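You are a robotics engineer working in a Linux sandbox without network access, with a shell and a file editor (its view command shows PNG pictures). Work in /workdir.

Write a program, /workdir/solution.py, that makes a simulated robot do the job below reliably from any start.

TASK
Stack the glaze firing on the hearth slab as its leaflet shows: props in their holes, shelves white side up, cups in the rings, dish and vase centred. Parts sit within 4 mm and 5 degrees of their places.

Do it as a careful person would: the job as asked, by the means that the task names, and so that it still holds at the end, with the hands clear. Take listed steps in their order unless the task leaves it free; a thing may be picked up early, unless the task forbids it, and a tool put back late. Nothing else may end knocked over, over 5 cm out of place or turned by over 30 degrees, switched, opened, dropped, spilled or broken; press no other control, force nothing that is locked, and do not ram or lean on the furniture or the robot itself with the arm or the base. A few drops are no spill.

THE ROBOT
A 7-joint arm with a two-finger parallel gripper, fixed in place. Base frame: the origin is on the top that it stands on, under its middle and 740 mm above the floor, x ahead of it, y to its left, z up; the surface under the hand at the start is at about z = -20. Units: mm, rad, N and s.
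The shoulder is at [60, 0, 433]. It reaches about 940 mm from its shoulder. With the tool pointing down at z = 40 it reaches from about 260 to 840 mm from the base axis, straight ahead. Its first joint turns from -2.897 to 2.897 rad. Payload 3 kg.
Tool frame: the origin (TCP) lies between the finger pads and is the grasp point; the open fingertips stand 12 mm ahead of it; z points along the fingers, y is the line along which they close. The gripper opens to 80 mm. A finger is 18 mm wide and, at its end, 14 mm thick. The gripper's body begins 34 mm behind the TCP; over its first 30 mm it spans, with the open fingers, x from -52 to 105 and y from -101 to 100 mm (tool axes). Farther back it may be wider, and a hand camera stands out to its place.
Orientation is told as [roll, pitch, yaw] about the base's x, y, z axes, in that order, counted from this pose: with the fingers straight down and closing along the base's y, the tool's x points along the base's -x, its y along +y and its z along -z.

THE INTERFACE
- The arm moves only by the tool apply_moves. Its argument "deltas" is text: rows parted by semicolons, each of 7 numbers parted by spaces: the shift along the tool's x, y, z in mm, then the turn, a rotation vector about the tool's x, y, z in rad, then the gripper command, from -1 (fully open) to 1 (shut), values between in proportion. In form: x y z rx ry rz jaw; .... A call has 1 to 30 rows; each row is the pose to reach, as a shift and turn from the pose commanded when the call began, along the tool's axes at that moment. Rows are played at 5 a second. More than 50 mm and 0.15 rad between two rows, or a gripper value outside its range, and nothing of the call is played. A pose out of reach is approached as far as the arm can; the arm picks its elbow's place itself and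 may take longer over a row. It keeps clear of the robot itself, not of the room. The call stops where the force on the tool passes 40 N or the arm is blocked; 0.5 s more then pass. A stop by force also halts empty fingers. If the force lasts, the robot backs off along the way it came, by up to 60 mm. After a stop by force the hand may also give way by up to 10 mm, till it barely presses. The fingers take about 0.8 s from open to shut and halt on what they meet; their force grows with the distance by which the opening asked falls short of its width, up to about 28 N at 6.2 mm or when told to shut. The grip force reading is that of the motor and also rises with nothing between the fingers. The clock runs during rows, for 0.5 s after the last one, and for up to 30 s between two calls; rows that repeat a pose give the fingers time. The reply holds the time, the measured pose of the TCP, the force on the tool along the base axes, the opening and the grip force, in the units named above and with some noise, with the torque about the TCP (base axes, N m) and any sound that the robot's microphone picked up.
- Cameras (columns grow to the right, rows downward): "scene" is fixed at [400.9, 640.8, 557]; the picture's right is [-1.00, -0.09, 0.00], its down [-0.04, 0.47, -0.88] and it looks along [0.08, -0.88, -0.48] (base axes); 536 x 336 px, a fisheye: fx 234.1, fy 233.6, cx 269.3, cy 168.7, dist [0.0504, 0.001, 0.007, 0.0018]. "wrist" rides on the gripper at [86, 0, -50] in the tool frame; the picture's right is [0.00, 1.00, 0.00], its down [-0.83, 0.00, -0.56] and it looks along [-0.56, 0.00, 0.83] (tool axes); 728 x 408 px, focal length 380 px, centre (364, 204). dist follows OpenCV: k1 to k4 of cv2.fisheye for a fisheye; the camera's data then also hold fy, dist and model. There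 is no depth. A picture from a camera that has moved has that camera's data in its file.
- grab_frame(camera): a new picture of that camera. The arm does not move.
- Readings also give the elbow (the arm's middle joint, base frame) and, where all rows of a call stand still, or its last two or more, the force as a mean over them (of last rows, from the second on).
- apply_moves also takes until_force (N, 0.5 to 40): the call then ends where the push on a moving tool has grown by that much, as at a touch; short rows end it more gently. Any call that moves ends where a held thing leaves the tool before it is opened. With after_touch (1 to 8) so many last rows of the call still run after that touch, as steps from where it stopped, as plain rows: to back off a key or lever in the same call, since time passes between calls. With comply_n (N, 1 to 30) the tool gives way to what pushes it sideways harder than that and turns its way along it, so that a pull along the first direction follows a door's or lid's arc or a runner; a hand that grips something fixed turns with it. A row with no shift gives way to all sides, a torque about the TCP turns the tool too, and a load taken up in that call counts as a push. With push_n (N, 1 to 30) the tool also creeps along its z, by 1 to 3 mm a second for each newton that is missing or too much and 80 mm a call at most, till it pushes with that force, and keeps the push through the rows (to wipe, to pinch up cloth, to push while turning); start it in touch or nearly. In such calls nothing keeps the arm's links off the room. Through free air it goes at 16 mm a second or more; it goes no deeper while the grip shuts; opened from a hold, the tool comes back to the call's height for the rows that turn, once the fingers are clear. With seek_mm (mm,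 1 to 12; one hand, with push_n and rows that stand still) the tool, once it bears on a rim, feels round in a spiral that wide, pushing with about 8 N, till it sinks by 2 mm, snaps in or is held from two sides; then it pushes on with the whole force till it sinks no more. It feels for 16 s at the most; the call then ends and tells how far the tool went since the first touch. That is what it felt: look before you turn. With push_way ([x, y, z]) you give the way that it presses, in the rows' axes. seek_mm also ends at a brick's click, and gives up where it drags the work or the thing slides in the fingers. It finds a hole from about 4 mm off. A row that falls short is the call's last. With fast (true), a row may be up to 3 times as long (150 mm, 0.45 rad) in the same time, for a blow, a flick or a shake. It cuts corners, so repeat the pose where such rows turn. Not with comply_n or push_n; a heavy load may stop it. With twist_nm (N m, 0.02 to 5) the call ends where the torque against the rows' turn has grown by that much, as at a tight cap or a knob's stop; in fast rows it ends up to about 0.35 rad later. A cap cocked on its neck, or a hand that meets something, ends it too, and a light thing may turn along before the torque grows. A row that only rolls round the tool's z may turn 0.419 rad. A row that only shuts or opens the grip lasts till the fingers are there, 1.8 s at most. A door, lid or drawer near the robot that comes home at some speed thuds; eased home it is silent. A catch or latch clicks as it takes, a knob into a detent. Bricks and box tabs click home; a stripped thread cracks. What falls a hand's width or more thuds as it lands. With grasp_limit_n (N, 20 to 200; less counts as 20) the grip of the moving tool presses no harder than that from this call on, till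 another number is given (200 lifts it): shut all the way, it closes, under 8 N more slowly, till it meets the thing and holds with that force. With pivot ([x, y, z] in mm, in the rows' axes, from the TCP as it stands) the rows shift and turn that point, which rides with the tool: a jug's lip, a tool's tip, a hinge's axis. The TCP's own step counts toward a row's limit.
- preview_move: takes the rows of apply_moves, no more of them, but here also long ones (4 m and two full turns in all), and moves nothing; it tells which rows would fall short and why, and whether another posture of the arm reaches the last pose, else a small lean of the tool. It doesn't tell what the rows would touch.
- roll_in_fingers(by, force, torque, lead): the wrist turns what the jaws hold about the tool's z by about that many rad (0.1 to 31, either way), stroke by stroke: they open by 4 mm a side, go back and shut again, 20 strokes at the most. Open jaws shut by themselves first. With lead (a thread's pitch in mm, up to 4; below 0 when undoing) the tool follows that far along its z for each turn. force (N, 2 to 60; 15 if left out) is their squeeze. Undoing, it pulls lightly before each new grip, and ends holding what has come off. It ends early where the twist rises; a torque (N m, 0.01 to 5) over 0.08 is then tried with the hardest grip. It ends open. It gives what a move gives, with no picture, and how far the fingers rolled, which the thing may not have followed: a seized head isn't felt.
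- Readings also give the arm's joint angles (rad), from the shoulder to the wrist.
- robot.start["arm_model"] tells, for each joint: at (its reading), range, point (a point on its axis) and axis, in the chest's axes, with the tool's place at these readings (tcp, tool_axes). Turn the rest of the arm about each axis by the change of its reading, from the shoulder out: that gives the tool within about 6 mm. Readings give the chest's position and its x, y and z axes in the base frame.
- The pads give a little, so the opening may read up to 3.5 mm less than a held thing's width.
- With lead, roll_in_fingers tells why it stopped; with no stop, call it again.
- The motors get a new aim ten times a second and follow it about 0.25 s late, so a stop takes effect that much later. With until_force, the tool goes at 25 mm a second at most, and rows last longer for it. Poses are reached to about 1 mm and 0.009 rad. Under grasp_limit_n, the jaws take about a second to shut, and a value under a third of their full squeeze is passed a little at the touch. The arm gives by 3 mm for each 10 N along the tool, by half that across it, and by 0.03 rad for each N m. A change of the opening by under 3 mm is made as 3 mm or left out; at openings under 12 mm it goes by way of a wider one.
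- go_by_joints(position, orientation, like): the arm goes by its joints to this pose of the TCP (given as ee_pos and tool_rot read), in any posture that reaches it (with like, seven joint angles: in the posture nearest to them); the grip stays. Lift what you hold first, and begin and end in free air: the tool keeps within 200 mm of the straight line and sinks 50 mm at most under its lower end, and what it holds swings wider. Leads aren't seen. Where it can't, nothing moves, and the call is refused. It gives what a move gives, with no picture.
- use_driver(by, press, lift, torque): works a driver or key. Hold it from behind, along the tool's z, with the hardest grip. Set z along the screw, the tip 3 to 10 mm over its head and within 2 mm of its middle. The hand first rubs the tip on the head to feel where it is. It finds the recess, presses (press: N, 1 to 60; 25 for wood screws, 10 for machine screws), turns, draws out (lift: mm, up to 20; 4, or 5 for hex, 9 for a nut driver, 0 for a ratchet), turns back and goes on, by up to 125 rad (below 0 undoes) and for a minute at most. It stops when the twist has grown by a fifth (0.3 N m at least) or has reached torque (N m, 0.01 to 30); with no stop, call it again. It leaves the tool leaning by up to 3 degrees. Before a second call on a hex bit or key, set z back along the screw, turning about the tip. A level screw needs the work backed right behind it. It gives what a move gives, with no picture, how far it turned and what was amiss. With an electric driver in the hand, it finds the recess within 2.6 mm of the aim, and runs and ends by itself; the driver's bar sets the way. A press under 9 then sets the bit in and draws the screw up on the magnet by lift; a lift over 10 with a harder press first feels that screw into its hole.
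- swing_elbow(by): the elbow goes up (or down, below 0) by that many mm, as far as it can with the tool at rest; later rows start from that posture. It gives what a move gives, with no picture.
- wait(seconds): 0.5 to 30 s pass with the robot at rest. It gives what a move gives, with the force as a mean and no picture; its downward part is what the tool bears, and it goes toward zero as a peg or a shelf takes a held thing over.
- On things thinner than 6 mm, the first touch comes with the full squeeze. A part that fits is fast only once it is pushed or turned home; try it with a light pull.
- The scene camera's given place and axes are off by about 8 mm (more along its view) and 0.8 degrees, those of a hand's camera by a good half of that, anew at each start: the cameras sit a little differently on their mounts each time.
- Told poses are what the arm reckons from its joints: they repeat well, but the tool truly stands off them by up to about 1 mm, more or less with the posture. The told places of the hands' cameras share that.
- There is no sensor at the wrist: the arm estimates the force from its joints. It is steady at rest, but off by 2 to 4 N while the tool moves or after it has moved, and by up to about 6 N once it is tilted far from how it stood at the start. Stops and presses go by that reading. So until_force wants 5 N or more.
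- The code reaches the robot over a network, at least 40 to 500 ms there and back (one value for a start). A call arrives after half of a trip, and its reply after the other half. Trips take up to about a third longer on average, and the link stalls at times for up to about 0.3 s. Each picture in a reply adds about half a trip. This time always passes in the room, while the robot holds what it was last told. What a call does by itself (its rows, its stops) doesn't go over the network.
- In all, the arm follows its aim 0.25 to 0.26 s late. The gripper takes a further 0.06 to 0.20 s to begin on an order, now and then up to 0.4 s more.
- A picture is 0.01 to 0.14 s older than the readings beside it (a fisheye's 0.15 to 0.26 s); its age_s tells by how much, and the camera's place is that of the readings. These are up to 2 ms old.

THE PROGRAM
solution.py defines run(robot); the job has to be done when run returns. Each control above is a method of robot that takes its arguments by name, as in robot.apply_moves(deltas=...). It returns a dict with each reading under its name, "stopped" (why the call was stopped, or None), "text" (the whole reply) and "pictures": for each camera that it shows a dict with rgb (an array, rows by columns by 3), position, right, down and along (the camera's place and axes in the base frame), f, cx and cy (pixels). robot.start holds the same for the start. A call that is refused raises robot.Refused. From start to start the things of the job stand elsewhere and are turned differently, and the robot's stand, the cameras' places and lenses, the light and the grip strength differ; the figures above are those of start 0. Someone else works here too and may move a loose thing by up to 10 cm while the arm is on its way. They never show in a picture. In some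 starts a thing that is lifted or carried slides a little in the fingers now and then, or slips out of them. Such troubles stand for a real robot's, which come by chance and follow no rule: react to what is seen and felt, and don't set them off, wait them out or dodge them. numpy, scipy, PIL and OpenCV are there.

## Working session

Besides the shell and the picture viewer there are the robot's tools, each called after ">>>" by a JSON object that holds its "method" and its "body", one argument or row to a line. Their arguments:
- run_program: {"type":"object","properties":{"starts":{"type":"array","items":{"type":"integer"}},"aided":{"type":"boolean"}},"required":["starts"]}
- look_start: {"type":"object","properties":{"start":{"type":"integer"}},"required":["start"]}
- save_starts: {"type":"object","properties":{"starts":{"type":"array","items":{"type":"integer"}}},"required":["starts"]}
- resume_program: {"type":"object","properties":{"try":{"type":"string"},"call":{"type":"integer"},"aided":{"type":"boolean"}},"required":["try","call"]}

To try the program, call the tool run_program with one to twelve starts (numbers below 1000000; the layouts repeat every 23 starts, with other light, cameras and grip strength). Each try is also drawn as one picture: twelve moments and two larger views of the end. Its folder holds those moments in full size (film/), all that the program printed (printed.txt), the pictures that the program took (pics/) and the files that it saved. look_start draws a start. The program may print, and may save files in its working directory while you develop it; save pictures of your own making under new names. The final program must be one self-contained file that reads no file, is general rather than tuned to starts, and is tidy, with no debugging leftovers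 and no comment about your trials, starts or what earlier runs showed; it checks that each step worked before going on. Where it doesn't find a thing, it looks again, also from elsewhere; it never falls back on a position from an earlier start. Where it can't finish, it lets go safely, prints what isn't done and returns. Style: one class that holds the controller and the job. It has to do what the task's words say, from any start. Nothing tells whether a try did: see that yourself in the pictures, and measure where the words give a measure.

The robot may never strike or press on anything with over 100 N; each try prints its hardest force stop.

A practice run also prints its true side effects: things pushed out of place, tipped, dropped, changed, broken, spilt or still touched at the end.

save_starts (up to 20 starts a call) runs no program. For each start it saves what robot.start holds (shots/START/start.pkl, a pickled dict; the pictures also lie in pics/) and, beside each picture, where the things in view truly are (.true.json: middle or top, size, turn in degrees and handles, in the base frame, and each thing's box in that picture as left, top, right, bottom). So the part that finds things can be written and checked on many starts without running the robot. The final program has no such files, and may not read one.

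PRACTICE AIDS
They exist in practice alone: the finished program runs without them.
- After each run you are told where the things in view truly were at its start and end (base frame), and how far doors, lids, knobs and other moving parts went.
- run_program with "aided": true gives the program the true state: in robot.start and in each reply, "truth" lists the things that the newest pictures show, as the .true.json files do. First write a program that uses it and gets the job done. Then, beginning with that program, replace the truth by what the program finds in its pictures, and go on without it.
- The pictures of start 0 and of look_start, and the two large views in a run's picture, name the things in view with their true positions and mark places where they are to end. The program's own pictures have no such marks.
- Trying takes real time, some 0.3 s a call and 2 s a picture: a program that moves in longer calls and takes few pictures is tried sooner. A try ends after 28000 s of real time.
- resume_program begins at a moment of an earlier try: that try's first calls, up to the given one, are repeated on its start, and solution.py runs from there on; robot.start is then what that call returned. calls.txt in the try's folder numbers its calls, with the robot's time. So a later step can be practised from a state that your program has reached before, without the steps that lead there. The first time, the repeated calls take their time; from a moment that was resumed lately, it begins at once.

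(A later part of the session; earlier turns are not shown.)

```bash
cd /workdir; cat src/p4_ctrl* src/p5_run*
```

```text
# ---------------------------------------------------------------- the controller and the job

# The leaflet's steps: the kind of part, its tier, the places on that tier and their height over the slab.
CENTRE = np.zeros((1, 3))
LEAFLET = [("tall", 0, HOLES, 35.0), ("cup", 0, RINGS, 20.5), ("shelf", 0, CENTRE, 75.0),
           ("short", 1, HOLES, 102.5), ("dish", 1, CENTRE, 95.0), ("shelf", 1, CENTRE, 130.0),
           ("vase", 2, CENTRE, 176.0)]
NAMES = {"tall": "tall prop", "short": "short prop"}

# Views in the board's frame: a target, the way to look, the distance and the axis that lies across the picture.
SLAB_VIEWS = [((0, 0, 17), (-0.6, -0.2, -1), 260, 1), ((0, 0, 17), (0, -0.6, -1), 220, 0),
              ((0, 0, 17), (0.6, 0, -1), 240, 1), ((0, 0, 17), (0, 0.5, -1), 200, 0)]
BENCH_VIEWS = ([((x, 45, 0), (0, 0.3, -1), 360, 0) for x in (-340, -120, 100, 370)]
               + [((340, -80, 0), (-0.3, 0, -1), 330, 1), ((230, 30, 0), (0.7, 0, -1), 320, 1)]
               + [((x, -115, 0), (0, 0.1, -1), 360, 0) for x in (340, 130, -100, -330)]
               + [((x, -35, 0), (0, -0.35, -1), 360, 0) for x in (-330, -100, 130, 340)])
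NOOK_VIEWS = ([((400, y, 0), (-0.35, 0, -1), 330, 1) for y in (-100, 100)]
              + [((x, 110, 0), (0.45, 0, -1), 330, 1) for x in (260, 60, -140, -340)]
              + [((x, -40, 0), (-0.5, 0, -1), 380, 1) for x in (-400, -200, 0, 200)])
SAFE_Z, PARTS_TOP, SEATED, MOVES, SETBACKS = 350.0, 85.0, 2.4, 40, 14


class Setback(Exception):
    """A step did not work; the job goes on after a fresh look at the spot named."""

    def __init__(self, why, spot=None):
        super().__init__(why)
        self.spot = spot


class Stuck(Exception):
    """The job cannot go on."""


class KilnStacker:
    def __init__(self, robot):
        self.robot = robot
        self.opening, self.load, self.held_width = 80.0, None, 0.0
        self.board = self.slab = self.reference = None
        self.mount = np.zeros(7)
        self.parts = []
        self.steps = [Record(kind=kind, tier=tier, spot=spot, height=height, part=None)
                      for kind, tier, spots, height in LEAFLET for spot in spots]
        self.note(robot.start)
        self.camera_drift = told_tool(robot.start["pictures"]["wrist"]).pos - self.tool.pos

    # ------------------------------------------------------------ what is known

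    def note(self, reply):
        self.q = np.array(reply["joint angles"], float)
        self.tool = body("tool", reply["ee_pos"], Rotation.from_euler("xyz", reply["tool_rot"]).as_matrix() @ TOOL_DOWN)
        self.width, self.stopped = reply["gripper_width"], reply.get("stopped")

    def placed(self):
        return [step.part for step in self.steps if step.part]

    def fixed(self):
        return furniture(self.board, self.slab) + self.placed()

    def obstacles(self, but=None):
        return [thing for thing in self.fixed() + self.parts if thing is not but]

    def cover(self):
        return hand_balls(self.width, self.load)

    def ceiling(self):
        """The space in which loose parts may stand."""
        return block(self.board, [-480, -260, -60], [500, 180, PARTS_TOP])

    def support(self, tier):
        return ([self.slab] + [step.part for step in self.steps if step.kind == "shelf"])[tier]

    def goal_of(self, step):
        support = self.support(step.tier)
        R = rot(2, np.arctan2(support.R[1, 0], support.R[0, 0]))
        return body(step.kind, [*(support.pos + R @ step.spot)[:2], SLAB_Z + step.height], R)

    def open_steps(self):
        """The places of the first of the leaflet's steps that is not done."""
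        undone = [step for step in self.steps if not step.part]
        return [step for step in undone if (step.kind, step.tier) == (undone[0].kind, undone[0].tier)]

    def top_steps(self):
        """The steps that are done and not covered by a shelf."""
        done = [step for step in self.steps if step.part]
        covered = [step.tier for step in done if step.kind == "shelf"]
        return [step for step in done if step.tier not in covered or (step.kind, step.tier) == ("shelf", covered[-1])]

    def missing(self):
        known = [part.kind for part in self.placed() + self.parts]
        return {kind: count - known.count(kind) for kind, count in COUNTS.items() if count > known.count(kind)}

    # ------------------------------------------------------------ moving

    def moved(self, reply):
        """Takes in a motion's reply, and tells of a load that has left the fingers."""
        self.note(reply)
        if self.load and self.width < self.held_width - 6:
            kind, self.load = self.load.kind, None
            raise Setback(f"the {NAMES.get(kind, kind)} slipped out of the fingers", self.tool.pos * [1, 1, 0])

    def play(self, rows, **options):
        """Plays rows of a pose and an opening."""
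        text = []
        for pose, opening in rows:
            step = relative(self.tool, pose)
            text.append(" ".join(f"{value:.4f}" for value in (*step.pos, *turn_of(step.R), 1 - opening / 40)))
        self.opening = rows[-1][1]
        self.moved(self.robot.apply_moves(deltas=";".join(text), **options))

    def glide(self, *poses, step=20.0, **options):
        """Moves the tool through poses along straight lines; False if it was stopped."""
        rows, last = [], self.tool
        for pose in poses:
            twist = turn_of(last.R.T @ pose.R)
            count = int(max(norm(pose.pos - last.pos) / step, norm(twist) / 0.08)) + 1
            rows += [(body("tool", last.pos + share * (pose.pos - last.pos), last.R @ turn(share * twist)),
                      self.opening) for share in np.linspace(0, 1, count + 1)[1:]]
            last = pose
        for first in range(0, len(rows), 30):
            self.play(rows[first:first + 30], **options)
            if self.stopped:
                return False
        return True

    def set_fingers(self, *openings):
        self.play([(self.tool, float(np.clip(opening, 0, 80))) for opening in openings])

    def swing(self, goal, depth=0):
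        """One straight motion of the joints, in halves where the arm would not go it at once."""
        tools = tool_at(np.linspace(self.q, goal, 9))
        straight = np.linspace(tools.pos[0], tools.pos[-1], 9)
        if norm(tools.pos - straight).max() < 120 and tools.pos[:, 2].min() > straight[:, 2].min() - 35:
            try:
                orientation = Rotation.from_matrix(tools.R[-1] @ TOOL_DOWN).as_euler("xyz")
                self.moved(self.robot.go_by_joints(position=tools.pos[-1].tolist(), orientation=orientation.tolist(),
                                                   like=goal.tolist()))
                return not self.stopped and np.abs(self.q - goal).max() < 0.35
            except self.robot.Refused:
                if depth > 2:
                    return self.glide(*[body("tool", p, R) for p, R in zip(tools.pos[1:], tools.R[1:])])
        return self.swing((self.q + goal) / 2, depth + 1) and self.swing(goal, depth + 1)

    def travel(self, goal):
        """Goes to a posture by a way that keeps clear of everything known; False if it doesn't get there."""
        if np.abs(goal - self.q).max() < 0.02:
            return True
        way = route(self.q, goal, self.cover(), self.obstacles(), self.ceiling())
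        return way is not None and all(self.swing(q) for q in way)

    def rise(self):
        """Lifts the hand over the parts, if that is free."""
        up = shifted(self.tool, np.linspace(0, 1, 6)[:, None] * np.clip(220 - self.tool.pos[2], 0, 120) * UP)
        room = gap(up.pos, up.R, self.cover(), self.obstacles())
        if room.min() >= min(room[0] - 1, 8) and norm(up.pos[-1] - up.pos[0]) > 5:
            self.glide(body("tool", up.pos[-1], up.R), until_force=15)

    # ------------------------------------------------------------ looking

    def picture(self, told=None):
        if told is None:
            self.moved(self.robot.wait(seconds=0.5))
            told = self.robot.grab_frame(camera="wrist")["pictures"]["wrist"]
        return develop(Record(rgb=told["rgb"], tool=shifted(told_tool(told), -self.camera_drift), width=self.width,
                              f=told["f"], centre=np.array([told["cx"], told["cy"]]) - 0.5))

    def look_from(self, spots):
        """Pictures of places, each given in the board's frame by a target, a direction and a distance."""
        if self.opening < 75:
            self.set_fingers(80)
        views = []
        for target, direction, reach, wide in spots:
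            options = viewpoints(to_world(self.board, target), self.board.R @ direction, reach,
                                 None if wide is None else self.board.R[:, wide], self.q, self.cover(),
                                 self.obstacles() + [self.ceiling()])
            if any(self.travel(q) for q in options[:3]):
                views.append(self.picture())
        return views

    def look_round(self, spot, reach=290):
        """Pictures of a spot from three sides."""
        directions = 0.5 * heading(np.arctan2(spot[1], spot[0]) + np.radians([-85, 0, 85])) - UP
        return self.look_from([(to_local(self.board, spot), d @ self.board.R, reach, None) for d in directions])

    def find_slab(self):
        """Looks round from a safe height till the slab shows."""
        found = spot_slab(self.picture(self.robot.start["pictures"]["wrist"]), self.mount)
        self.glide(shifted(self.tool, max(SAFE_Z - self.tool.pos[2], 0) * UP), step=40)
        first = last = np.arctan2(self.tool.pos[1], self.tool.pos[0])
        yaw = 0.0
        for radius, aside in itertools.product((400, 520), np.radians([0, 35, -35, 70, -70, 110, -110])):
            if found:
                break
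            bearing = np.clip(first + aside, -1.6, 2.4)
            shares = np.linspace(0, 1, int(abs(bearing - last) / 0.3) + 2)[1:]
            self.glide(*[body("tool", radius * heading(last + share * (bearing - last)) + SAFE_Z * UP,
                              rot(2, yaw + share * (bearing - yaw)) @ TOOL_DOWN) for share in shares], step=45)
            last = yaw = bearing
            found = spot_slab(self.picture(), self.mount)
        if not found:
            raise Stuck("the hearth slab is nowhere in sight")
        self.slab, self.board = found, body("board", found.pos * [1, 1, 0], found.R)

    def calibrate(self):
        """Measures the camera's mount on the slab; gives the pictures taken, which show the whole bench."""
        for _ in range(3):
            self.parts = racked_shelves(self.board)
            close = self.look_from(SLAB_VIEWS)
            slab = next(filter(None, (spot_slab(view, self.mount) for view in close[::-1])), self.slab)
            rough = fit(slab, close, self.mount, [], (10, 10, 0.05, 0.001, 0.001, 0.003), (12, 8, 5, 3),
                        mount_slack=(8, 8, 10, 0.003, 0.003, 0.003, 0.3))
            self.slab, self.board = rough.thing, body("board", rough.thing.pos * [1, 1, 0], rough.thing.R)
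            views = self.look_from(BENCH_VIEWS)
            fine = fit(rough.thing, close + views, rough.mount, self.parts, (10, 10, 0.05, 0.001, 0.001, 0.03),
                       (6, 4, 2.5, 1.5, 1), mount_slack=(8, 8, 10, 0.012, 0.012, 0.012, 2))
            if fine.share > 0.7:
                self.slab, self.mount, self.parts = fine.thing, fine.mount, []
                self.board = body("board", self.slab.pos * [1, 1, 0], self.slab.R)
                self.reference = slab_shade(close, self.mount, self.slab)
                return views
        raise Stuck("the camera could not be calibrated on the slab")

    def match(self, thing, views, slack):
        """A known thing's fit to pictures, within a slack about its known pose."""
        others = [other for other in self.obstacles(thing)
                  if thing is not self.slab or other.kind != "block" or other.name != "slab"]
        others += [carried(views[0].tool, self.load)] if self.load else []
        return fit(thing, views, self.mount, others, slack, (4, 2.5, 1.5))

    def stands(self, thing, views):
        """Whether pictures show a known thing in its known place; None if they show too little of it."""
        result = self.match(thing, close_to(thing, views), (2, 2, 0.2, 0.015, 0.015, 0.02))
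        shift, angle = pose_error(result.thing, thing)
        if result.count < 40:
            return None
        return bool(result.share > 0.55 and shift < 3 and angle < (1.7 if thing.kind == "shelf" else 4) * DEG)

    def aligned(self, view):
        """A picture with its place corrected by the slab, where that shows."""
        result = self.match(self.slab, [view], (2, 2, 0.1, 0.0005, 0.0005, 0.002))
        if result.count < 18 or result.share < 0.8 or not close_to(self.slab, [view]):
            return view
        return Record(**{**vars(view), "tool": shifted(view.tool, self.slab.pos - result.thing.pos)})

    def check_slab(self, views):
        """Follows the slab, if it has been shifted."""
        if self.stands(self.slab, views) is not False:
            return
        guesses = [self.slab, *filter(None, (spot_slab(view, self.mount) for view in views))]
        others = self.placed() + self.parts
        result = max((fit(guess, views, self.mount, others, (8, 8, 0.05, 0.001, 0.001, 0.06), (12, 8, 4, 2.5, 1.5))
                      for guess in guesses), key=lambda entry: entry.met.sum())
        if result.count > 60 and result.share > 0.65:
            self.slab = result.thing

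    def remeasure(self, part, views):
        """A part as pictures show it now: as it was if they agree or show too little of it, None if it has gone."""
        if part.sure and self.stands(part, views) is not False:
            return part
        others, views = self.obstacles(part), close_to(part, views)
        if part.kind == "shelf":
            result = fit_shelf([part], views, self.mount, others)
        else:
            result = best_fit([part], views, self.mount, others, part.kind)
        if result.count < 40:
            return doubted(part)
        if result.share < 0.55:
            return None
        return measured(result, others) if len(result.edges) > 1 else doubted(part)

    def take_stock(self, views):
        """Brings what is known of the slab, the stack and the loose parts up to date with new pictures."""
        self.check_slab(views)
        views = [self.aligned(view) for view in views]
        for step in self.steps[::-1]:
            if any(step is top for top in self.top_steps()) and self.stands(step.part, views) is False:
                for other in self.steps:
                    if other.part and (other is step or (step.kind == "shelf" and other.tier > step.tier)):
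                        self.parts.append(doubted(other.part))
                        other.part = None
        for part in list(self.parts):
            now = self.remeasure(part, views)
            self.parts = [other for other in self.parts if other is not part] + ([now] if now else [])
        if "shelf" in self.missing():
            self.parts += find_shelves(views, self.mount, self.obstacles(), self.reference, self.board,
                                       self.missing()["shelf"])
        if set(self.missing()) - {"shelf"}:
            self.parts += find_parts(views, self.mount, self.obstacles(), self.reference,
                                     search_places(self.board, self.obstacles()), self.missing())
        for step in self.steps:
            if not step.part and self.support(step.tier):
                step.part = next((part for part in self.parts if in_place(part, self.goal_of(step))), None)
                self.parts = [part for part in self.parts if part is not step.part]

    def search(self, views):
        """Takes stock, and looks again from elsewhere for parts that are missing or were poorly seen."""
        self.take_stock(views)
        for spots in (NOOK_VIEWS, BENCH_VIEWS) if len(views) > 6 else (BENCH_VIEWS, NOOK_VIEWS):
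            if self.missing():
                self.take_stock(self.look_from(spots))
        for spot in [part.pos for part in self.parts if not part.sure]:
            if any(not part.sure and norm(part.pos - spot) < 20 for part in self.parts):
                self.take_stock(self.look_round(spot))

    # ------------------------------------------------------------ handling

    def sighted_shift(self, part):
        """How far a part that is about to be taken lies from where it is expected; None if it isn't there."""
        result = self.match(part, [self.picture()], (1, 1, 0.1, 0.005, 0.005, 0.005))
        shift = result.thing.pos - part.pos
        if result.count < 15:
            return np.zeros(3)
        return shift if result.share > 0.45 and norm(shift) < 4 else None

    def take(self, move):
        """Grasps a part and lifts it off its place."""
        stand, part, name = move.take, move.part, NAMES.get(move.part.kind, move.part.kind)
        self.set_fingers(stand.opening)
        if not self.travel(stand.q_back):
            raise Setback(f"the arm did not get to the {name}", part.pos)
        shift = self.sighted_shift(part)
        if shift is None:
            raise Setback(f"the {name} is not where it was", part.pos)
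        tool = shifted(stand.tool, shift * (part.kind != "shelf"))
        if not self.glide(backed(tool, STAND_OFF - 10), tool, step=6, until_force=14):
            trouble = f"the hand met something on its way to the {name}"
        elif self.sighted_shift(part) is None:
            trouble = f"the {name} is not between the fingers"
        else:
            self.set_fingers(*np.arange(stand.opening - 4, move.grip.width, -4) if stand.opening > 30 + move.grip.width else [], 0)
            trouble = None if -5 < self.width - move.grip.width < 3 else f"the fingers did not close well on the {name}"
        if trouble:
            self.set_fingers(stand.opening)
            self.glide(backed(tool, STAND_OFF))
            raise Setback(trouble, part.pos)
        self.parts = [other for other in self.parts if other is not part]
        self.load, self.held_width = relative(self.tool, shifted(stand.part, tool.pos - stand.tool.pos)), self.width
        self.glide(shifted(tool, 0.2 * stand.lift), step=4)
        self.glide(shifted(tool, stand.lift), step=14)

    def check_load(self, view):
        """Measures how the load sits in the fingers, where it may have slid."""
        result = fit_held(carried(view.tool, self.load), view, self.mount, self.obstacles())
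        self.load = relative(view.tool, result.thing)

    def stack_shift(self, view, spot):
        """How far a spot on top of the stack seems to lie off its known place; None if the stack isn't there."""
        things = [step.part for step in self.top_steps() if step.kind in ("shelf", *PROPS)]
        things += [] if any(thing.kind == "shelf" for thing in things) else [self.slab]
        fits = [(thing, self.match(thing, [view], (1, 1, 0.2, 0.001, 0.001, 0.008))) for thing in things]
        fits = [(thing, result) for thing, result in fits if result.count >= 15]
        if sum(result.count for _, result in fits) > 80 and max(result.share for _, result in fits) < 0.35:
            return None
        total, weights = np.zeros(3), 10.0
        for thing, result in fits:
            shift = to_world(result.thing, to_local(thing, spot)) - spot
            weight = result.met.sum() * (result.share > 0.6) * (norm(shift) < 3.5)
            total, weights = total + weight * shift, weights + weight
        return total * [1, 1, 0] / weights

    def touch_down(self, tool, way):
        """Lowers the load from just above till it touches; gives how far short of the tool's pose that was."""
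        self.glide(shifted(tool, 7 * way), shifted(tool, -1.5 * way), step=1.5, until_force=8)
        return (self.tool.pos - tool.pos) @ way

    def feel_for_hole(self, tool, early):
        """Sets a prop down at spots along the way it may have slid, till its peg sinks; False if it never does."""
        along, best = unit(np.cross(tool.R[:, 1], UP)), tool
        for offset in (4.5, -4.5, 9, -9):
            self.glide(shifted(self.tool, 5 * UP), step=5)
            spot = shifted(tool, offset * along + max(early - 6, 0) * UP)
            self.glide(shifted(spot, 10 * UP), step=5, until_force=10)
            height = self.touch_down(spot, UP) + max(early - 6, 0)
            if height < max(SEATED, early - 2.8):
                return True
            if height > early + 2.8 and offset == 4.5:
                self.glide(shifted(self.tool, 5 * UP), shifted(best, (height + 5) * UP), step=5)
                return self.touch_down(shifted(best, early * UP), UP) < 1.5
        return False

    def lower(self, stand, onto_stack):
        """Brings the load down on its place, by sight and then by touch; tells what kept it from there, or None."""
        if not self.travel(stand.q_up):
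            return "way"
        way, kind = unit(stand.lift), self.load.kind
        for high in (True, False):
            view = self.picture()
            self.check_load(view)
            shift = self.stack_shift(view, stand.part.pos) if onto_stack else np.zeros(3)
            tool = carried(shifted(stand.part, 0 if shift is None else shift), inverse(self.load, "tool"))
            if shift is None:
                trouble = "stack"
            elif norm(tool.pos - stand.tool.pos) > 7 or norm(turn_of(tool.R @ stand.tool.R.T)) > 0.1:
                trouble = "grip"
            elif high:
                free = self.glide(shifted(tool, 0.8 * stand.lift), shifted(tool, 10 * way), step=6, until_force=12)
                trouble = None if free else "touch"
            else:
                early = self.touch_down(tool, way)
                pegged = onto_stack and kind in ("shelf", *PROPS)
                seated = early < (SEATED if pegged else 7) or (pegged and kind in PROPS and self.feel_for_hole(tool, early))
                trouble = None if seated else "touch"
            if trouble:
                self.glide(shifted(self.tool, max((stand.tool.pos + stand.lift - self.tool.pos) @ way, 0) * way), step=10)
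                return trouble
        return None

    def release(self, opening):
        """Opens the fingers, slowly where the load sinks with them, and backs away."""
        steps = np.arange(self.width + 3.5, opening - 2, 3.5) if self.load.kind == "shelf" else []
        self.load = None
        self.set_fingers(*steps, opening)
        tool = self.tool
        self.glide(backed(tool, 20), step=8)
        self.glide(backed(tool, STAND_OFF))

    def put(self, move, onto_stack):
        """Sets the load at its goal; where that fails, back where it came from."""
        stand, name = move.put, NAMES.get(move.part.kind, move.part.kind)
        for _ in range(4):
            trouble = self.lower(stand, onto_stack)
            if not trouble:
                return self.release(stand.opening)
            grip = Record(tool=inverse(self.load, "tool"), width=move.grip.width)
            stand = trouble != "stack" and plan_put(move.goal, grip, self.q, self.obstacles())
            if not stand:
                break
        places = [move.part] if move.part.kind == "shelf" else [move.part] + [
            pose for poses in resting_places(move.part.kind, self.board, self.obstacles()) for pose in poses]
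        for place in places:
            grip = Record(tool=inverse(self.load, "tool"), width=move.grip.width)
            stand = move.take if place.kind == "shelf" else plan_put(place, grip, self.q, self.obstacles())
            if stand and not self.lower(stand, False):
                self.release(stand.opening)
                self.parts.append(doubted(place))
                raise Setback(f"the {name} would not go to its place", move.goal.pos)
        raise Stuck(f"there is no way to set the {name} down")

    def confirm(self, step):
        """Whether one picture shows a part in its place, and its neighbours still in theirs."""
        views = [self.aligned(self.picture())]
        return self.stands(step.part, views) and all(self.stands(other.part, views) is not False
                                                     for other in self.top_steps() if other is not step)

    def let_go(self):
        """Lowers what the hand still holds till it touches, and leaves it there."""
        self.glide(shifted(self.tool, -300 * UP), step=5, until_force=8)
        self.release(self.width + 20)

    # ------------------------------------------------------------ the job

    def inspect_stack(self):
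        top = max([SLAB_Z] + [part.pos[2] for part in self.placed()])
        self.search(self.look_round(np.r_[self.slab.pos[:2], top], 270))

    def advance(self):
        """Makes one move toward the next of the leaflet's steps."""
        steps = self.open_steps()
        goals = [self.goal_of(step) for step in steps]
        move = choose_move(goals, self.parts, self.fixed(), self.board, self.q)
        if not move:
            name = NAMES.get(steps[0].kind, steps[0].kind)
            spot = next((part.pos for part in self.parts if part.kind == steps[0].kind), None)
            raise Setback(f"there is no way to bring a {name} to its place", spot)
        step = next((step for step, goal in zip(steps, goals) if goal is move.goal), None)
        self.take(move)
        self.put(move, step is not None)
        part = doubted(move.goal)
        if not step:
            self.parts.append(part)
            return self.search(self.look_round(part.pos))
        step.part = part
        following = self.open_steps()
        if part.kind == "shelf" or not following or following[0].kind == "shelf" or not self.confirm(step):
            self.inspect_stack()

    def stack(self):
        self.find_slab()
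        self.search(self.calibrate())
        setbacks, doubt = 0, None
        for _ in range(MOVES):
            try:
                if doubt:
                    self.rise()
                    self.search(self.look_from(BENCH_VIEWS) if doubt.spot is None else self.look_round(doubt.spot, 320))
                    doubt = None
                if not self.open_steps():
                    return
                self.advance()
            except Setback as setback:
                print(f"Looking again: {setback}.")
                setbacks, doubt = setbacks + 1, setback
                if setbacks > SETBACKS:
                    break
        raise Stuck("too many tries went wrong")

    def run(self):
        try:
            self.stack()
            print("The firing is stacked.")
        except (Stuck, self.robot.Refused) as reason:
            undone = [NAMES.get(step.kind, step.kind) for step in self.steps if not step.part]
            print(f"Stopped: {reason}. Not in place: {', '.join(undone)}.")
            with contextlib.suppress(Setback, self.robot.Refused):
                if self.load:
                    self.let_go()


def run(robot):
    KilnStacker(robot).run()
```

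```bash
cd /workdir; cat mk.sh tmp/dev_lib.py tmp/dev_run.py; cat tmp/lg.sh; cat tmp/sv.py; cat tmp/t28.py tmp/t29.py tmp/t32.py; ls runs | tail -30
```

```text
#!/bin/sh
cd /workdir; cat src/p0_head.py src/p1_geom.py src/p2_vision.py src/p2b_find.py src/p3_plan.py src/p4_ctrl.py ${@:-src/p5_run.py} > solution.py; python3 -c "import solution"

import pickle,time,os,traceback
np.set_printoptions(precision=2,suppress=True,linewidth=200)
LOG=open('log.txt','w')
def log(*a):
    print(*a,file=LOG,flush=True)
def tkind(t):
    n=t['name']
    if n=='kiln shelf': return 'shelf'
    if n=='hearth slab': return 'slab'
    if 'prop' in n: return n.split()[0]
    if 'glazed' in n: return n.split()[-1]
class Spy:
    def __init__(s,r): s.r=r;s.start=r.start;s.Refused=r.Refused;s.last=r.start;s.truth=r.start.get('truth');s.calls=0
    def done(s,name,o,extra=''):
        s.calls+=1;s.last=o
        log('      #%d t%.1f %s'%(s.calls,o['t'],name),np.array(o['ee_pos']),'w%.1f'%o['gripper_width'],'F',np.array(o['ft_force']),o.get('stopped') or '',extra,o.get('sound') or '');return o
    def go_by_joints(s,**k):
        try: o=s.r.go_by_joints(**k);return s.done('joints',o,'dq%.2f'%np.abs(np.array(o['joint angles'])-k['like']).max())
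        except s.r.Refused as e: log('      REFUSED',np.array(s.last['joint angles']),np.array(k['like']),str(e)[:150]);raise
    def apply_moves(s,**k): return s.done('moves%d'%(k['deltas'].count(';')+1),s.r.apply_moves(**k))
    def wait(s,**k): return s.done('wait',s.r.wait(**k))
    def grab_frame(s,**k):
        o=s.r.grab_frame(**k);s.calls+=1;s.truth=o.get('truth');return o
def show(x):
    if isinstance(x,Record) and hasattr(x,'pos'): return '%s%s%s'%(x.kind,np.round(x.pos,1),np.round(x.R[:,2],2))
    if isinstance(x,Record) and hasattr(x,'grip'): return 'move %s -> %s cost %.1f lean %.0f'%(show(x.part),show(x.goal),x.cost,np.degrees(tilt_of(-x.grip.tool.R[:,2])))
    if isinstance(x,Record) and hasattr(x,'share'): return 'fit %s n%d s%.2f'%(show(x.thing),x.count,x.share)
    if isinstance(x,Record) and hasattr(x,'rgb'): return 'v%d'%x.n
    if isinstance(x,Record) and hasattr(x,'q_back'): return 'stand %s q%s open%.0f'%(show(x.tool),x.q,x.opening)
    if isinstance(x,Record): return 'rec'
    if isinstance(x,(list,tuple)) and x and isinstance(x[0],Record): return '['+' '.join(map(show,x))+']'
    if isinstance(x,(list,tuple)) and len(x)>3: return '[..%d]'%len(x)
    return str(x).replace('\n','')[:80]
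class Dev(KilnStacker):
    n=0;depth=0;k=0
    def picture(s,told=None):
        v=super().picture(told)
        pickle.dump(dict(rgb=v.rgb,pos=v.tool.pos,R=v.tool.R,width=v.width,truth=s.robot.truth,t=s.robot.last['t'],f=v.f,state=s.state()),open('v%03d.pkl'%s.n,'wb'));v.n=s.n;s.n+=1
        log('      pic v%d'%v.n)
        return v
    def state(s): return {k:v for k,v in s.__dict__.items() if k not in('robot','depth')}
    def err(s,p):
        T=[t for t in s.robot.truth or [] if tkind(t)==p.kind]
        if not T: return '?'
        t=min(T,key=lambda t:norm(np.array(t['centre'])-p.pos));d=p.pos-t['centre']
        return str(np.round(d,1))+'t%d'%t['tilt'] if norm(d)<40 else '?'
    def advance(s):
        pickle.dump(s.state(),open('state%d.pkl'%s.robot.calls,'wb'));log('STATE',s.robot.calls,'cpu %.0f'%time.process_time())
        if s.robot.calls>900: raise Stuck('dev limit')
        super().advance()
    def take_stock(s,views):
        super().take_stock(views)
        log('   stock slab',show(s.slab),'placed',[(p.kind,s.err(p)) for p in s.placed()],'missing',s.missing())
        for p in s.parts: log('     ',show(p),'s%.2f'%getattr(p,'share',0),getattr(p,'sure',None),s.err(p))
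    def check_load(s,view):
        a=s.load;r=super().check_load(view)
        if s.load: log('   load',show(s.load),'change',np.round(pose_error(a,s.load),3),'err',s.err(carried(view.tool,s.load)))
        return r
def traced(name):
    f=getattr(Dev,name)
    def g(s,*a,**k):
        log(' '*s.depth+'>',name,*map(show,a));s.depth+=1
        try: r=f(s,*a,**k)
        except Exception as e: log(' '*s.depth+'!',name,repr(e));raise
        finally: s.depth-=1
        if r is not None: log(' '*s.depth+'<',name,show(r))
        return r
    setattr(Dev,name,g)
for name in 'touch_down feel_for_hole find_slab calibrate look_round search sighted_shift take stack_shift lower release put confirm let_go inspect_stack rise'.split():
    if hasattr(Dev,name): traced(name)
def traced_fn(name):
    f=globals()[name]
    def g(*a,**k):
        t=time.process_time();r=f(*a,**k);log('    .',name,show(r),'%.1fs'%(time.process_time()-t));return r
    globals()[name]=g
for name in 'choose_move fit_held'.split(): traced_fn(name)
_m=Dev.match
def _match(s,thing,*a,**k):
    r=_m(s,thing,*a,**k)
    if r.count: log('    . match',thing.kind,np.round(r.thing.pos-thing.pos,1),'n%d s%.2f'%(r.count,r.share),s.err(r.thing))
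    return r
Dev.match=_match


def run(robot):
    k=Dev(Spy(robot))
    try: k.run()
    except Exception:
        log(traceback.format_exc());print(traceback.format_exc()[-600:])
    print('t',k.robot.last['t'],'calls',k.robot.calls,'cpu %.0f'%time.process_time())
#!/bin/sh
# usage: lg.sh run start : compact outline
grep -n -E "choose_move|^ *! |STATE|stock|< (lower|confirm)|REFUSED" runs/$1_start$2/log.txt | sed -e 's/np.float[0-9]*//g' | cut -c1-${3:-200}
"""sv.py run start cols scale n n n... : montage of saved views with the known state drawn"""
import sys;sys.path.insert(0,'/workdir/tmp')
from world import *
def lv(run,s,n):
    d=pickle.load(open(f'/workdir/runs/{run}_start{s}/v{n:03d}.pkl','rb'))
    v=develop(Record(rgb=d['rgb'],tool=body('tool',d['pos'],d['R']),width=d['width'],f=d['f'],centre=np.array([363.5,203.5]),truth=d['truth'],n=n,st=Record(**d['state'])))
    return v
def known(v):
    T=[s.part for s in v.st.steps if s.part]+list(v.st.parts)
    if v.st.load:T.append(carried(v.tool,v.st.load))
    return T
if __name__=='__main__':
    run,s,cols,sc=sys.argv[1],sys.argv[2],int(sys.argv[3]),float(sys.argv[4]);I=[]
    for a in sys.argv[5:]:
        v=lv(run,s,int(a.rstrip('r')));im=draw(v,v.st.mount,[] if a.endswith('r') else known(v),sc=1)
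        cv2.putText(im,a,(5,20),0,.7,(0,255,255),2);I.append(im)
    sheet(I,cols,sc=sc)
import sys;sys.path.insert(0,'/workdir/tmp')
from sv import *
def tk(t):
    n=t['name']
    return 'shelf' if n=='kiln shelf' else n.split()[0] if 'prop' in n else n.split()[-1] if 'glazed' in n else None
def truth_of(v,p):
    T=[t for t in v.truth or [] if tk(t)==p.kind]
    return min(T,key=lambda t:norm(np.array(t['centre'])-p.pos)) if T else None
if __name__=='__main__':
  run=sys.argv[1]
  for s in sys.argv[2:]:
    prev=False;out=[]
    for n in range(len(glob.glob(f'runs/{run}_start{s}/v*.pkl'))):
        d=pickle.load(open(f'runs/{run}_start{s}/v{n:03d}.pkl','rb'));L=d['state']['load']
        if L and not prev:
            v=lv(run,s,n);w=carried(v.tool,L);t=truth_of(v,w)
            r=fit(w,[v],v.st.mount,[],np.array([0.7, 0.3, 0.7, 0.004, 0.008, 0.004]),(1.5,1),v.tool.R)
            e=np.array(t['centre'])-w.pos if t else np.zeros(3)*np.nan
            out.append('%d:%s %s t%s n%d/%.2f'%(n,L.kind[:2],np.round(e).astype(int),t and t['tilt']%180,r.count,r.share))
        prev=bool(L)
    print(s,' | '.join(out[:17]))
import sys;sys.path.insert(0,'/workdir/tmp')
from t28 import *
run=sys.argv[1]
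for s in sys.argv[2:]:
    L0=None;out=[];cnt=0
    for n in range(len(glob.glob(f'runs/{run}_start{s}/v*.pkl'))):
        d=pickle.load(open(f'runs/{run}_start{s}/v{n:03d}.pkl','rb'));L=d['state']['load']
        if not L: L0=None;continue
        if L0 is None: L0=L;cnt+=1
        tool=body('tool',d['pos'],d['R']);w=carried(tool,L0);t=truth_of(Record(truth=d['truth']),w)
        if not t: out.append('%d:%s none'%(n,L.kind));continue
        e=np.array(t['centre'])-w.pos;tl=np.degrees(tilt_of(w.R[:,2]));dt=min(abs(tl-t['tilt']),abs(180-tl-t['tilt']))
        if norm(e)>2.7 or dt>2.5: out.append('%d:%s tool%s dt%.0f'%(n,L.kind,np.round(e@tool.R,1),dt))
    print(s,cnt,'carries',' | '.join(out))
# replay the recorded inspections through take_stock
import sys,re;sys.path.insert(0,'/workdir/tmp');sys.path.insert(0,'/workdir')
from sv import lv
import time,pickle
exec(open('/workdir/solution.py').read())
np.set_printoptions(precision=2,suppress=True,linewidth=170)
def mk(st):
    k=KilnStacker.__new__(KilnStacker);k.__dict__.update(vars(st));return k
if __name__=='__main__':
  run=sys.argv[1]
  for s in sys.argv[2:]:
    L=open(f'runs/{run}_start{s}/log.txt').read().split('\n');cnt=0;out=[]
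    for i,l in enumerate(L):
        if '> inspect_stack' in l and cnt<5:
            m=next(re.search(r'< look_round \[(.*)\]',x) for x in L[i:] if '< look_round' in x);cnt+=1
            V=[lv(run,s,int(a[1:])) for a in m.group(1).split()];k=mk(V[-1].st);n=len(k.placed());t=time.time();k.take_stock(V)
            out.append('v%d %d->%d miss%s unsure%s %.0fs'%(V[0].n,n,len(k.placed()),k.missing(),[p.kind for p in k.parts if not p.sure],time.time()-t))
        if '> confirm' in l:
            m=next(re.search(r'pic v(\d+)',x) for x in L[i:] if 'pic v' in x);v=lv(run,s,int(m.group(1)));k=mk(v.st);k.picture=lambda:v
            out.append(str(k.confirm([x for x in k.steps if x.part and not x.part.sure][-1]))[0])
    print(s,' '.join(out))
014_start15
014_start16
014_start17
014_start18
014_start19
014_start20
014_start21
014_start22
015_start1
015_start13
015_start3
015_start7
015_start9
016_start1
016_start13
016_start3
016_start7
016_start9
017_start25
017_start27
017_start28
017_start29
017_start31
017_start33
017_start34
017_start35
017_start37
017_start38
017_start42
017_start45
```

```bash
cd /workdir; export OMP_NUM_THREADS=1; cat tmp/world.py | head -60; cat tmp/t23.py; grep -n -E "take move shelf|pic v" runs/017_start33/log.txt | grep -A8 "take move shelf" | cut -c1-150 | head -30;  grep -n -E "take move shelf|pic v" runs/017_start45/log.txt | grep -A6 "take move shelf" | cut -c1-150 | head; grep -n -E "take move shelf|pic v" runs/017_start29/log.txt | grep -A6 "take move shelf" | cut -c1-150 | head -20
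```

```text
import sys,json,time,pickle,glob;sys.path.insert(0,'/workdir/tmp')
import os
exec(''.join(open('/workdir/src/'+f).read() for f in('p0_head.py','p1_geom.py','p2_vision.py','p2b_find.py','p3_plan.py') if os.path.exists('/workdir/src/'+f)))
np.set_printoptions(precision=2,suppress=True,linewidth=170)
from lay import things
def kind_of(t):
    n=t['name']
    if n=='kiln shelf': return 'shelf'
    if 'prop' in n: return n.split()[0]
    if 'glazed' in n: return n.split()[-1]
def part_of(t,board=None):
    k=kind_of(t);a=np.radians(t['yaw']-90);tl=np.radians(t['tilt'])
    R=frame_along(heading(a)*np.sin(tl)+UP*np.cos(tl))
    if k=='shelf': R=board.R@rot(0,80*DEG)@rot(2,-90*DEG)
    return body(k,t['centre'],R)
def layout(s):
    T=things(s);sh=np.array(sorted([t['centre'] for t in T if t['name']=='kiln shelf'])[0])
    Rb=rot(2,135*DEG);c=sh-Rb@[285,133,0];c[2]=0
    c=Rb@(np.round(Rb.T@c/10)*10)
    board=body('f',c,Rb);slab=body('slab',c+[0,0,17],Rb)
    P=[]
    for t in T:
        if kind_of(t) and kind_of(t)!='shelf':
            p=part_of(t,board)
            if not any(norm(p.pos-o.pos)<3 for o in P):P.append(p)
    P+=[carried(board,body('shelf',[285,y,71.3],rot(0,80*DEG)@rot(2,-90*DEG))) for y in RACK_YS]
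    return board,slab,P
def goals(slab):
    G=[('tall',h+35*UP) for h in HOLES]+[('cup',h+20*UP) for h in RINGS]+[('shelf',75*UP)]+[('short',h+102.5*UP) for h in HOLES]+[('dish',95*UP),('shelf',130*UP),('vase',176*UP)]
    return [carried(slab,body(k,p,np.eye(3))) for k,p in G]
def start_view(s):
    st=pickle.load(open(f'/workdir/shots/{s}/start.pkl','rb'));w=st['pictures']['wrist']
    return develop(Record(rgb=w['rgb'],tool=body('tool',st['ee_pos'],told_tool(w).R),width=80,f=w['f'],centre=np.array([363.5,203.5])))
def load_view(f):
    d=pickle.load(open(f,'rb'))
    return develop(Record(rgb=d['rgb'],tool=body('tool',d['pos'],d['R']),width=d['width'],f=380.4,centre=np.array([363.5,203.5]),truth=d.get('truth'),name=f))
def survey_views(s):
    return [load_view(f) for f in sorted(glob.glob(f'/workdir/runs/01[234]_start{s}/v*.pkl'))][-14:]
def draw(view,mount,things=(),res=None,sc=1):
    im=cv2.resize(view.rgb[...,::-1].copy(),None,fx=sc,fy=sc,interpolation=cv2.INTER_CUBIC);c=camera_of(view,mount)
    dot=lambda p,col:cv2.circle(im,tuple(np.clip((p+.5)*sc*8-4,-1e5,1e5).astype(int).tolist()),8,col,-1,cv2.LINE_AA,3)
    for t in things:
        P=to_world(t,outline(t,c)[0])
        for p in project(c,P[in_sight(view,c,P,[o for o in things if o is not t])]):dot(p,(0,0,255))
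    if res:
        for e in res.edges:
            if e.view is view:
                for p,w in zip(e.pixels,e.weight): dot(p,(0,255,0) if w>.5 else (255,0,0))
    return im
def sheet(I,cols,out='/workdir/tmp/m1.png',sc=1):
    I=[cv2.resize(i,None,fx=sc,fy=sc,interpolation=cv2.INTER_AREA) for i in I]
    while len(I)%cols:I.append(I[0]*0)
    cv2.imwrite(out,np.vstack([np.hstack(I[i:i+cols]) for i in range(0,len(I),cols)]))
DEBUG=False
from world import *
q0=np.array([0.6,0.4,0,2.0,0,0.7,0.6])
def desc(b,pl): return '%s %s lean%.0f d%s c%.1f(t%.1f p%.1f) tooltilt %.0f/%.0f'%(pl.part.kind,to_local(b,pl.part.pos).round(),tilt_of(-pl.grip.tool.R[:,2])/DEG,pl.grip.tool.pos.round(),pl.cost,pl.take.cost,pl.put.cost,tilt_of(-pl.take.tool.R[:,2])/DEG,tilt_of(-pl.put.tool.R[:,2])/DEG)
for s in map(int,sys.argv[1:]):
    b,sl,P=layout(s);F=[body(*f) for f in pickle.load(open(f'/workdir/tmp/found{s}.pkl','rb'))]
    F+=[p for p in P if not any(norm(p.pos-f.pos)<10 for f in F)];done=[];t=time.time();print('==',s);costs=[];G=goals(sl);q=q0
    for it in range(22):
        if not G: break
        gs=list(itertools.takewhile(lambda g:g.kind==G[0].kind,G));t1=time.time()
        best=choose_move(gs,F,furniture(b,sl)+done,b,q)
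        if not best: print('    NO PLAN',gs[0].kind,[to_local(b,p.pos).round() for p in F if p.kind==gs[0].kind]);done+=gs;G=G[len(gs):];continue
        F=[f for f in F if f is not best.part];q=best.put.q
        if any(best.goal is g for g in gs):
            done.append(best.goal);G=[g for g in G if g is not best.goal];costs.append('%.1f'%best.cost)
            if best.cost>5 and best.goal.kind!='shelf': print('   ',desc(b,best))
            if best.goal.kind=='shelf': costs[-1]+='/%.0f/%.1f/y%.0f'%(tilt_of(best.put.part.R[:,2])/DEG,best.grip.cost,to_local(b,best.part.pos)[1])
        else:
            F.append(best.goal);print('    detour',desc(b,best),'to',to_local(b,best.goal.pos).round(),relative(b,best.goal).R[:,2],'%.0fs'%(time.time()-t1))
    print('    ',*costs,'%.0fs'%(time.time()-t),flush=True)
610:> take move shelf[312.7 361.6  70.7][0.7  0.7  0.18] -> shelf[608.7 254.4  92. ][0. 0. 1.] cost 5.6 lean 90
617:      pic v63
623:      pic v64
635:      pic v65
645:      pic v66
665:      pic v67
668:      pic v68
671:      pic v69
691:      pic v70
547:> take move shelf[277.4 397.3  71.2][0.7  0.7  0.17] -> shelf[573.3 290.2  92. ][0. 0. 1.] cost 5.7 lean 90
554:      pic v58
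560:      pic v59
572:      pic v60
582:      pic v61
604:      pic v62
607:      pic v63
608:> take move shelf[ 99.7 573.5  71.5][0.7  0.7  0.17] -> shelf[395.3 466.4  92. ][0. 0. 1.] cost 4.8 lean 90
613:      pic v64
619:      pic v65
632:      pic v66
643:      pic v67
665:      pic v68
668:      pic v69
--
947:> take move shelf[159.7 633.7  71.5][0.7  0.7  0.17] -> shelf[395.3 466.4 147. ][0. 0. 1.] cost 1.6 lean 90
952:      pic v93
958:      pic v94
970:      pic v95
981:      pic v96
997:      pic v97
1008:      pic v98
```

```bash
cd /workdir; export OMP_NUM_THREADS=1; python3 tmp/sv.py 017 33 2 1 63r 64r 65r 66r; sed -n 608,665p runs/017_start33/log.txt | cut -c1-170
```

```text
STATE 275 cpu 54
    . choose_move move shelf[312.7 361.6  70.7][0.7  0.7  0.18] -> shelf[608.7 254.4  92. ][0. 0. 1.] cost 5.6 lean 90 0.6s
> take move shelf[312.7 361.6  70.7][0.7  0.7  0.18] -> shelf[608.7 254.4  92. ][0. 0. 1.] cost 5.6 lean 90
      #276 t403.1 moves1 [615.3 216.5 230. ] w22.8 F [-3.2  1.5 -0.7]   
      #277 t404.1 joints [586.2 246.9 224.6] w22.8 F [-1.9 -1.2 -1. ]  dq0.03 
      #278 t407.1 joints [282.6 407.2 223.2] w22.8 F [-2.9  1.  -0.5]  dq0.06 
      #279 t408.1 joints [247.7 395.8 190. ] w22.8 F [-0.3 -0.3 -0.2]  dq0.03 
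 > sighted_shift shelf[312.7 361.6  70.7][0.7  0.7  0.18]
      #280 t409.2 wait [248.1 395.8 190.3] w22.8 F [-0.3 -0.3 -0.3]   
      pic v63
    . match shelf [0.3 0.2 0. ] n72 s0.93 [ 1.  -0.2 -0.3]t80
 < sighted_shift [0.34 0.21 0.01]
      #282 t412.8 moves13 [280.9 378.6 130.5] w22.8 F [-2.6 -0.6  0.1]   
 > sighted_shift shelf[312.7 361.6  70.7][0.7  0.7  0.18]
      #283 t413.9 wait [280.8 378.6 130.7] w22.8 F [-2.7 -0.1  0.4]   
      pic v64
    . match shelf [0.2 0.4 0. ] n30 s1.00 [ 0.9  0.  -0.3]t80
 < sighted_shift [0.25 0.37 0.  ]
      #285 t415.3 moves1 [281.  378.8 130.7] w10.0 F [-2.2  0.8  0.6]   
      #286 t416.7 moves4 [278.4 377.  142.7] w10.0 F [-2.6  0.6 -4.2]   
      #287 t418.2 moves5 [270.6 369.7 200.9] w10.0 F [-3.1  1.6 -3.2]   
> put move shelf[312.7 361.6  70.7][0.7  0.7  0.18] -> shelf[608.7 254.4  92. ][0. 0. 1.] cost 5.6 lean 90 True
 > lower stand tool[626.1 189.2 115. ][-0.26  0.95 -0.16] q[ 0.01  1.05 -0.02  1.58  1.27  1.58 -1.08] open68 True
      #288 t420.2 joints [175.7 455.7 336.7] w10.0 F [-1.2  0.7 -3.7]  dq0.02 
      #289 t424.8 joints [648.5 235.7 444.3] w10.0 F [-1.4 -4.  -2.2]  dq0.06 
      #290 t426.6 joints [626.3 188.7 149.6] w10.0 F [-2.3 -3.1 -2.7]  dq0.03 
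      #291 t427.7 wait [626.2 188.7 149.8] w10.0 F [-2.6 -3.1 -2.5]   
      pic v65
    . fit_held fit shelf[607.9 254.9 138.3][-0.04  0.15  0.99] n87 s0.85 0.0s
   load shelf[ 0.2  0.  69.9][-0.  1. -0.] change [0.17 0.  ] err [12.9  3.9 -0.7]t9
  > stack_shift v65 [608.26 256.06 104.06]
    . match tall [-0.3 -1.3 -0.1] n52 s0.74 [ 0.1 -1.1 -0.1]t0
    . match tall [-0.1 -1.  -0.1] n54 s1.00 [ 0.4 -1.2 -0.1]t180
    . match tall [-0.  -1.3 -0.2] n72 s0.87 [ 0.2 -0.1 -0.2]t0
  < stack_shift [-0.12 -1.12 -0.  ]
      #293 t429.7 moves6 [626.4 188.9 124.7] w10.0 F [-2.  -2.1 -2.1]   
      #294 t430.8 wait [626.5 189.  124.9] w10.0 F [-2.1 -2.1 -2.2]   
      pic v66
    . fit_held fit shelf[608.1 254.9 114.4][-0.04  0.14  0.99] n87 s0.77 0.0s
   load shelf[ 0.2  0.8 69.9][ 0.    1.   -0.01] change [0.78 0.01] err [13.1  3.9  0.4]t9
  > stack_shift v66 [608.26 256.06 104.06]
    . match tall [-0.3 -1.1 -0.2] n67 s0.78 [ 0.1 -0.9 -0.2]t0
    . match tall [ 0.7 -0.5 -0. ] n25 s1.00 [ 1.2 -0.7 -0. ]t180
    . match tall [ 0.3  0.1 -0. ] n22 s0.95 [ 0.5  1.3 -0. ]t0
  < stack_shift [ 0.07 -0.62 -0.  ]
  > touch_down tool[626.6 188.8 114.9][-0.26  0.95 -0.17] [0. 0. 1.]
      #296 t433.2 moves8 [626.6 188.3 114.6] w10.0 F [-0.5 -4.   3. ]   
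  < touch_down -0.3155534679408305
 > release 68.01130745482561
      #297 t438.1 moves17 [626.2 188.5 114.6] w66.5 F [-2.6 -2.9  1.7]   
      #298 t439.3 moves3 [631.7 169.4 117. ] w66.5 F [-3.3 -3.2  1.3]   
      #299 t440.5 moves3 [643.4 122.  124.2] w66.5 F [-0.9 -2.5  2.2]   
> inspect_stack
 > look_round [608.72 254.37  92.  ] 270
      #300 t441.5 moves1 [643.4 122.  124.1] w80.0 F [-1.  -2.9  2.3]   
      #301 t445.6 joints [599.8 287.8 275.9] w80.0 F [-0.8 -2.2  0.6]  dq0.03 
      #302 t446.7 wait [599.7 287.8 275.8] w80.0 F [-0.8 -1.9  0.5]   
      pic v67
```

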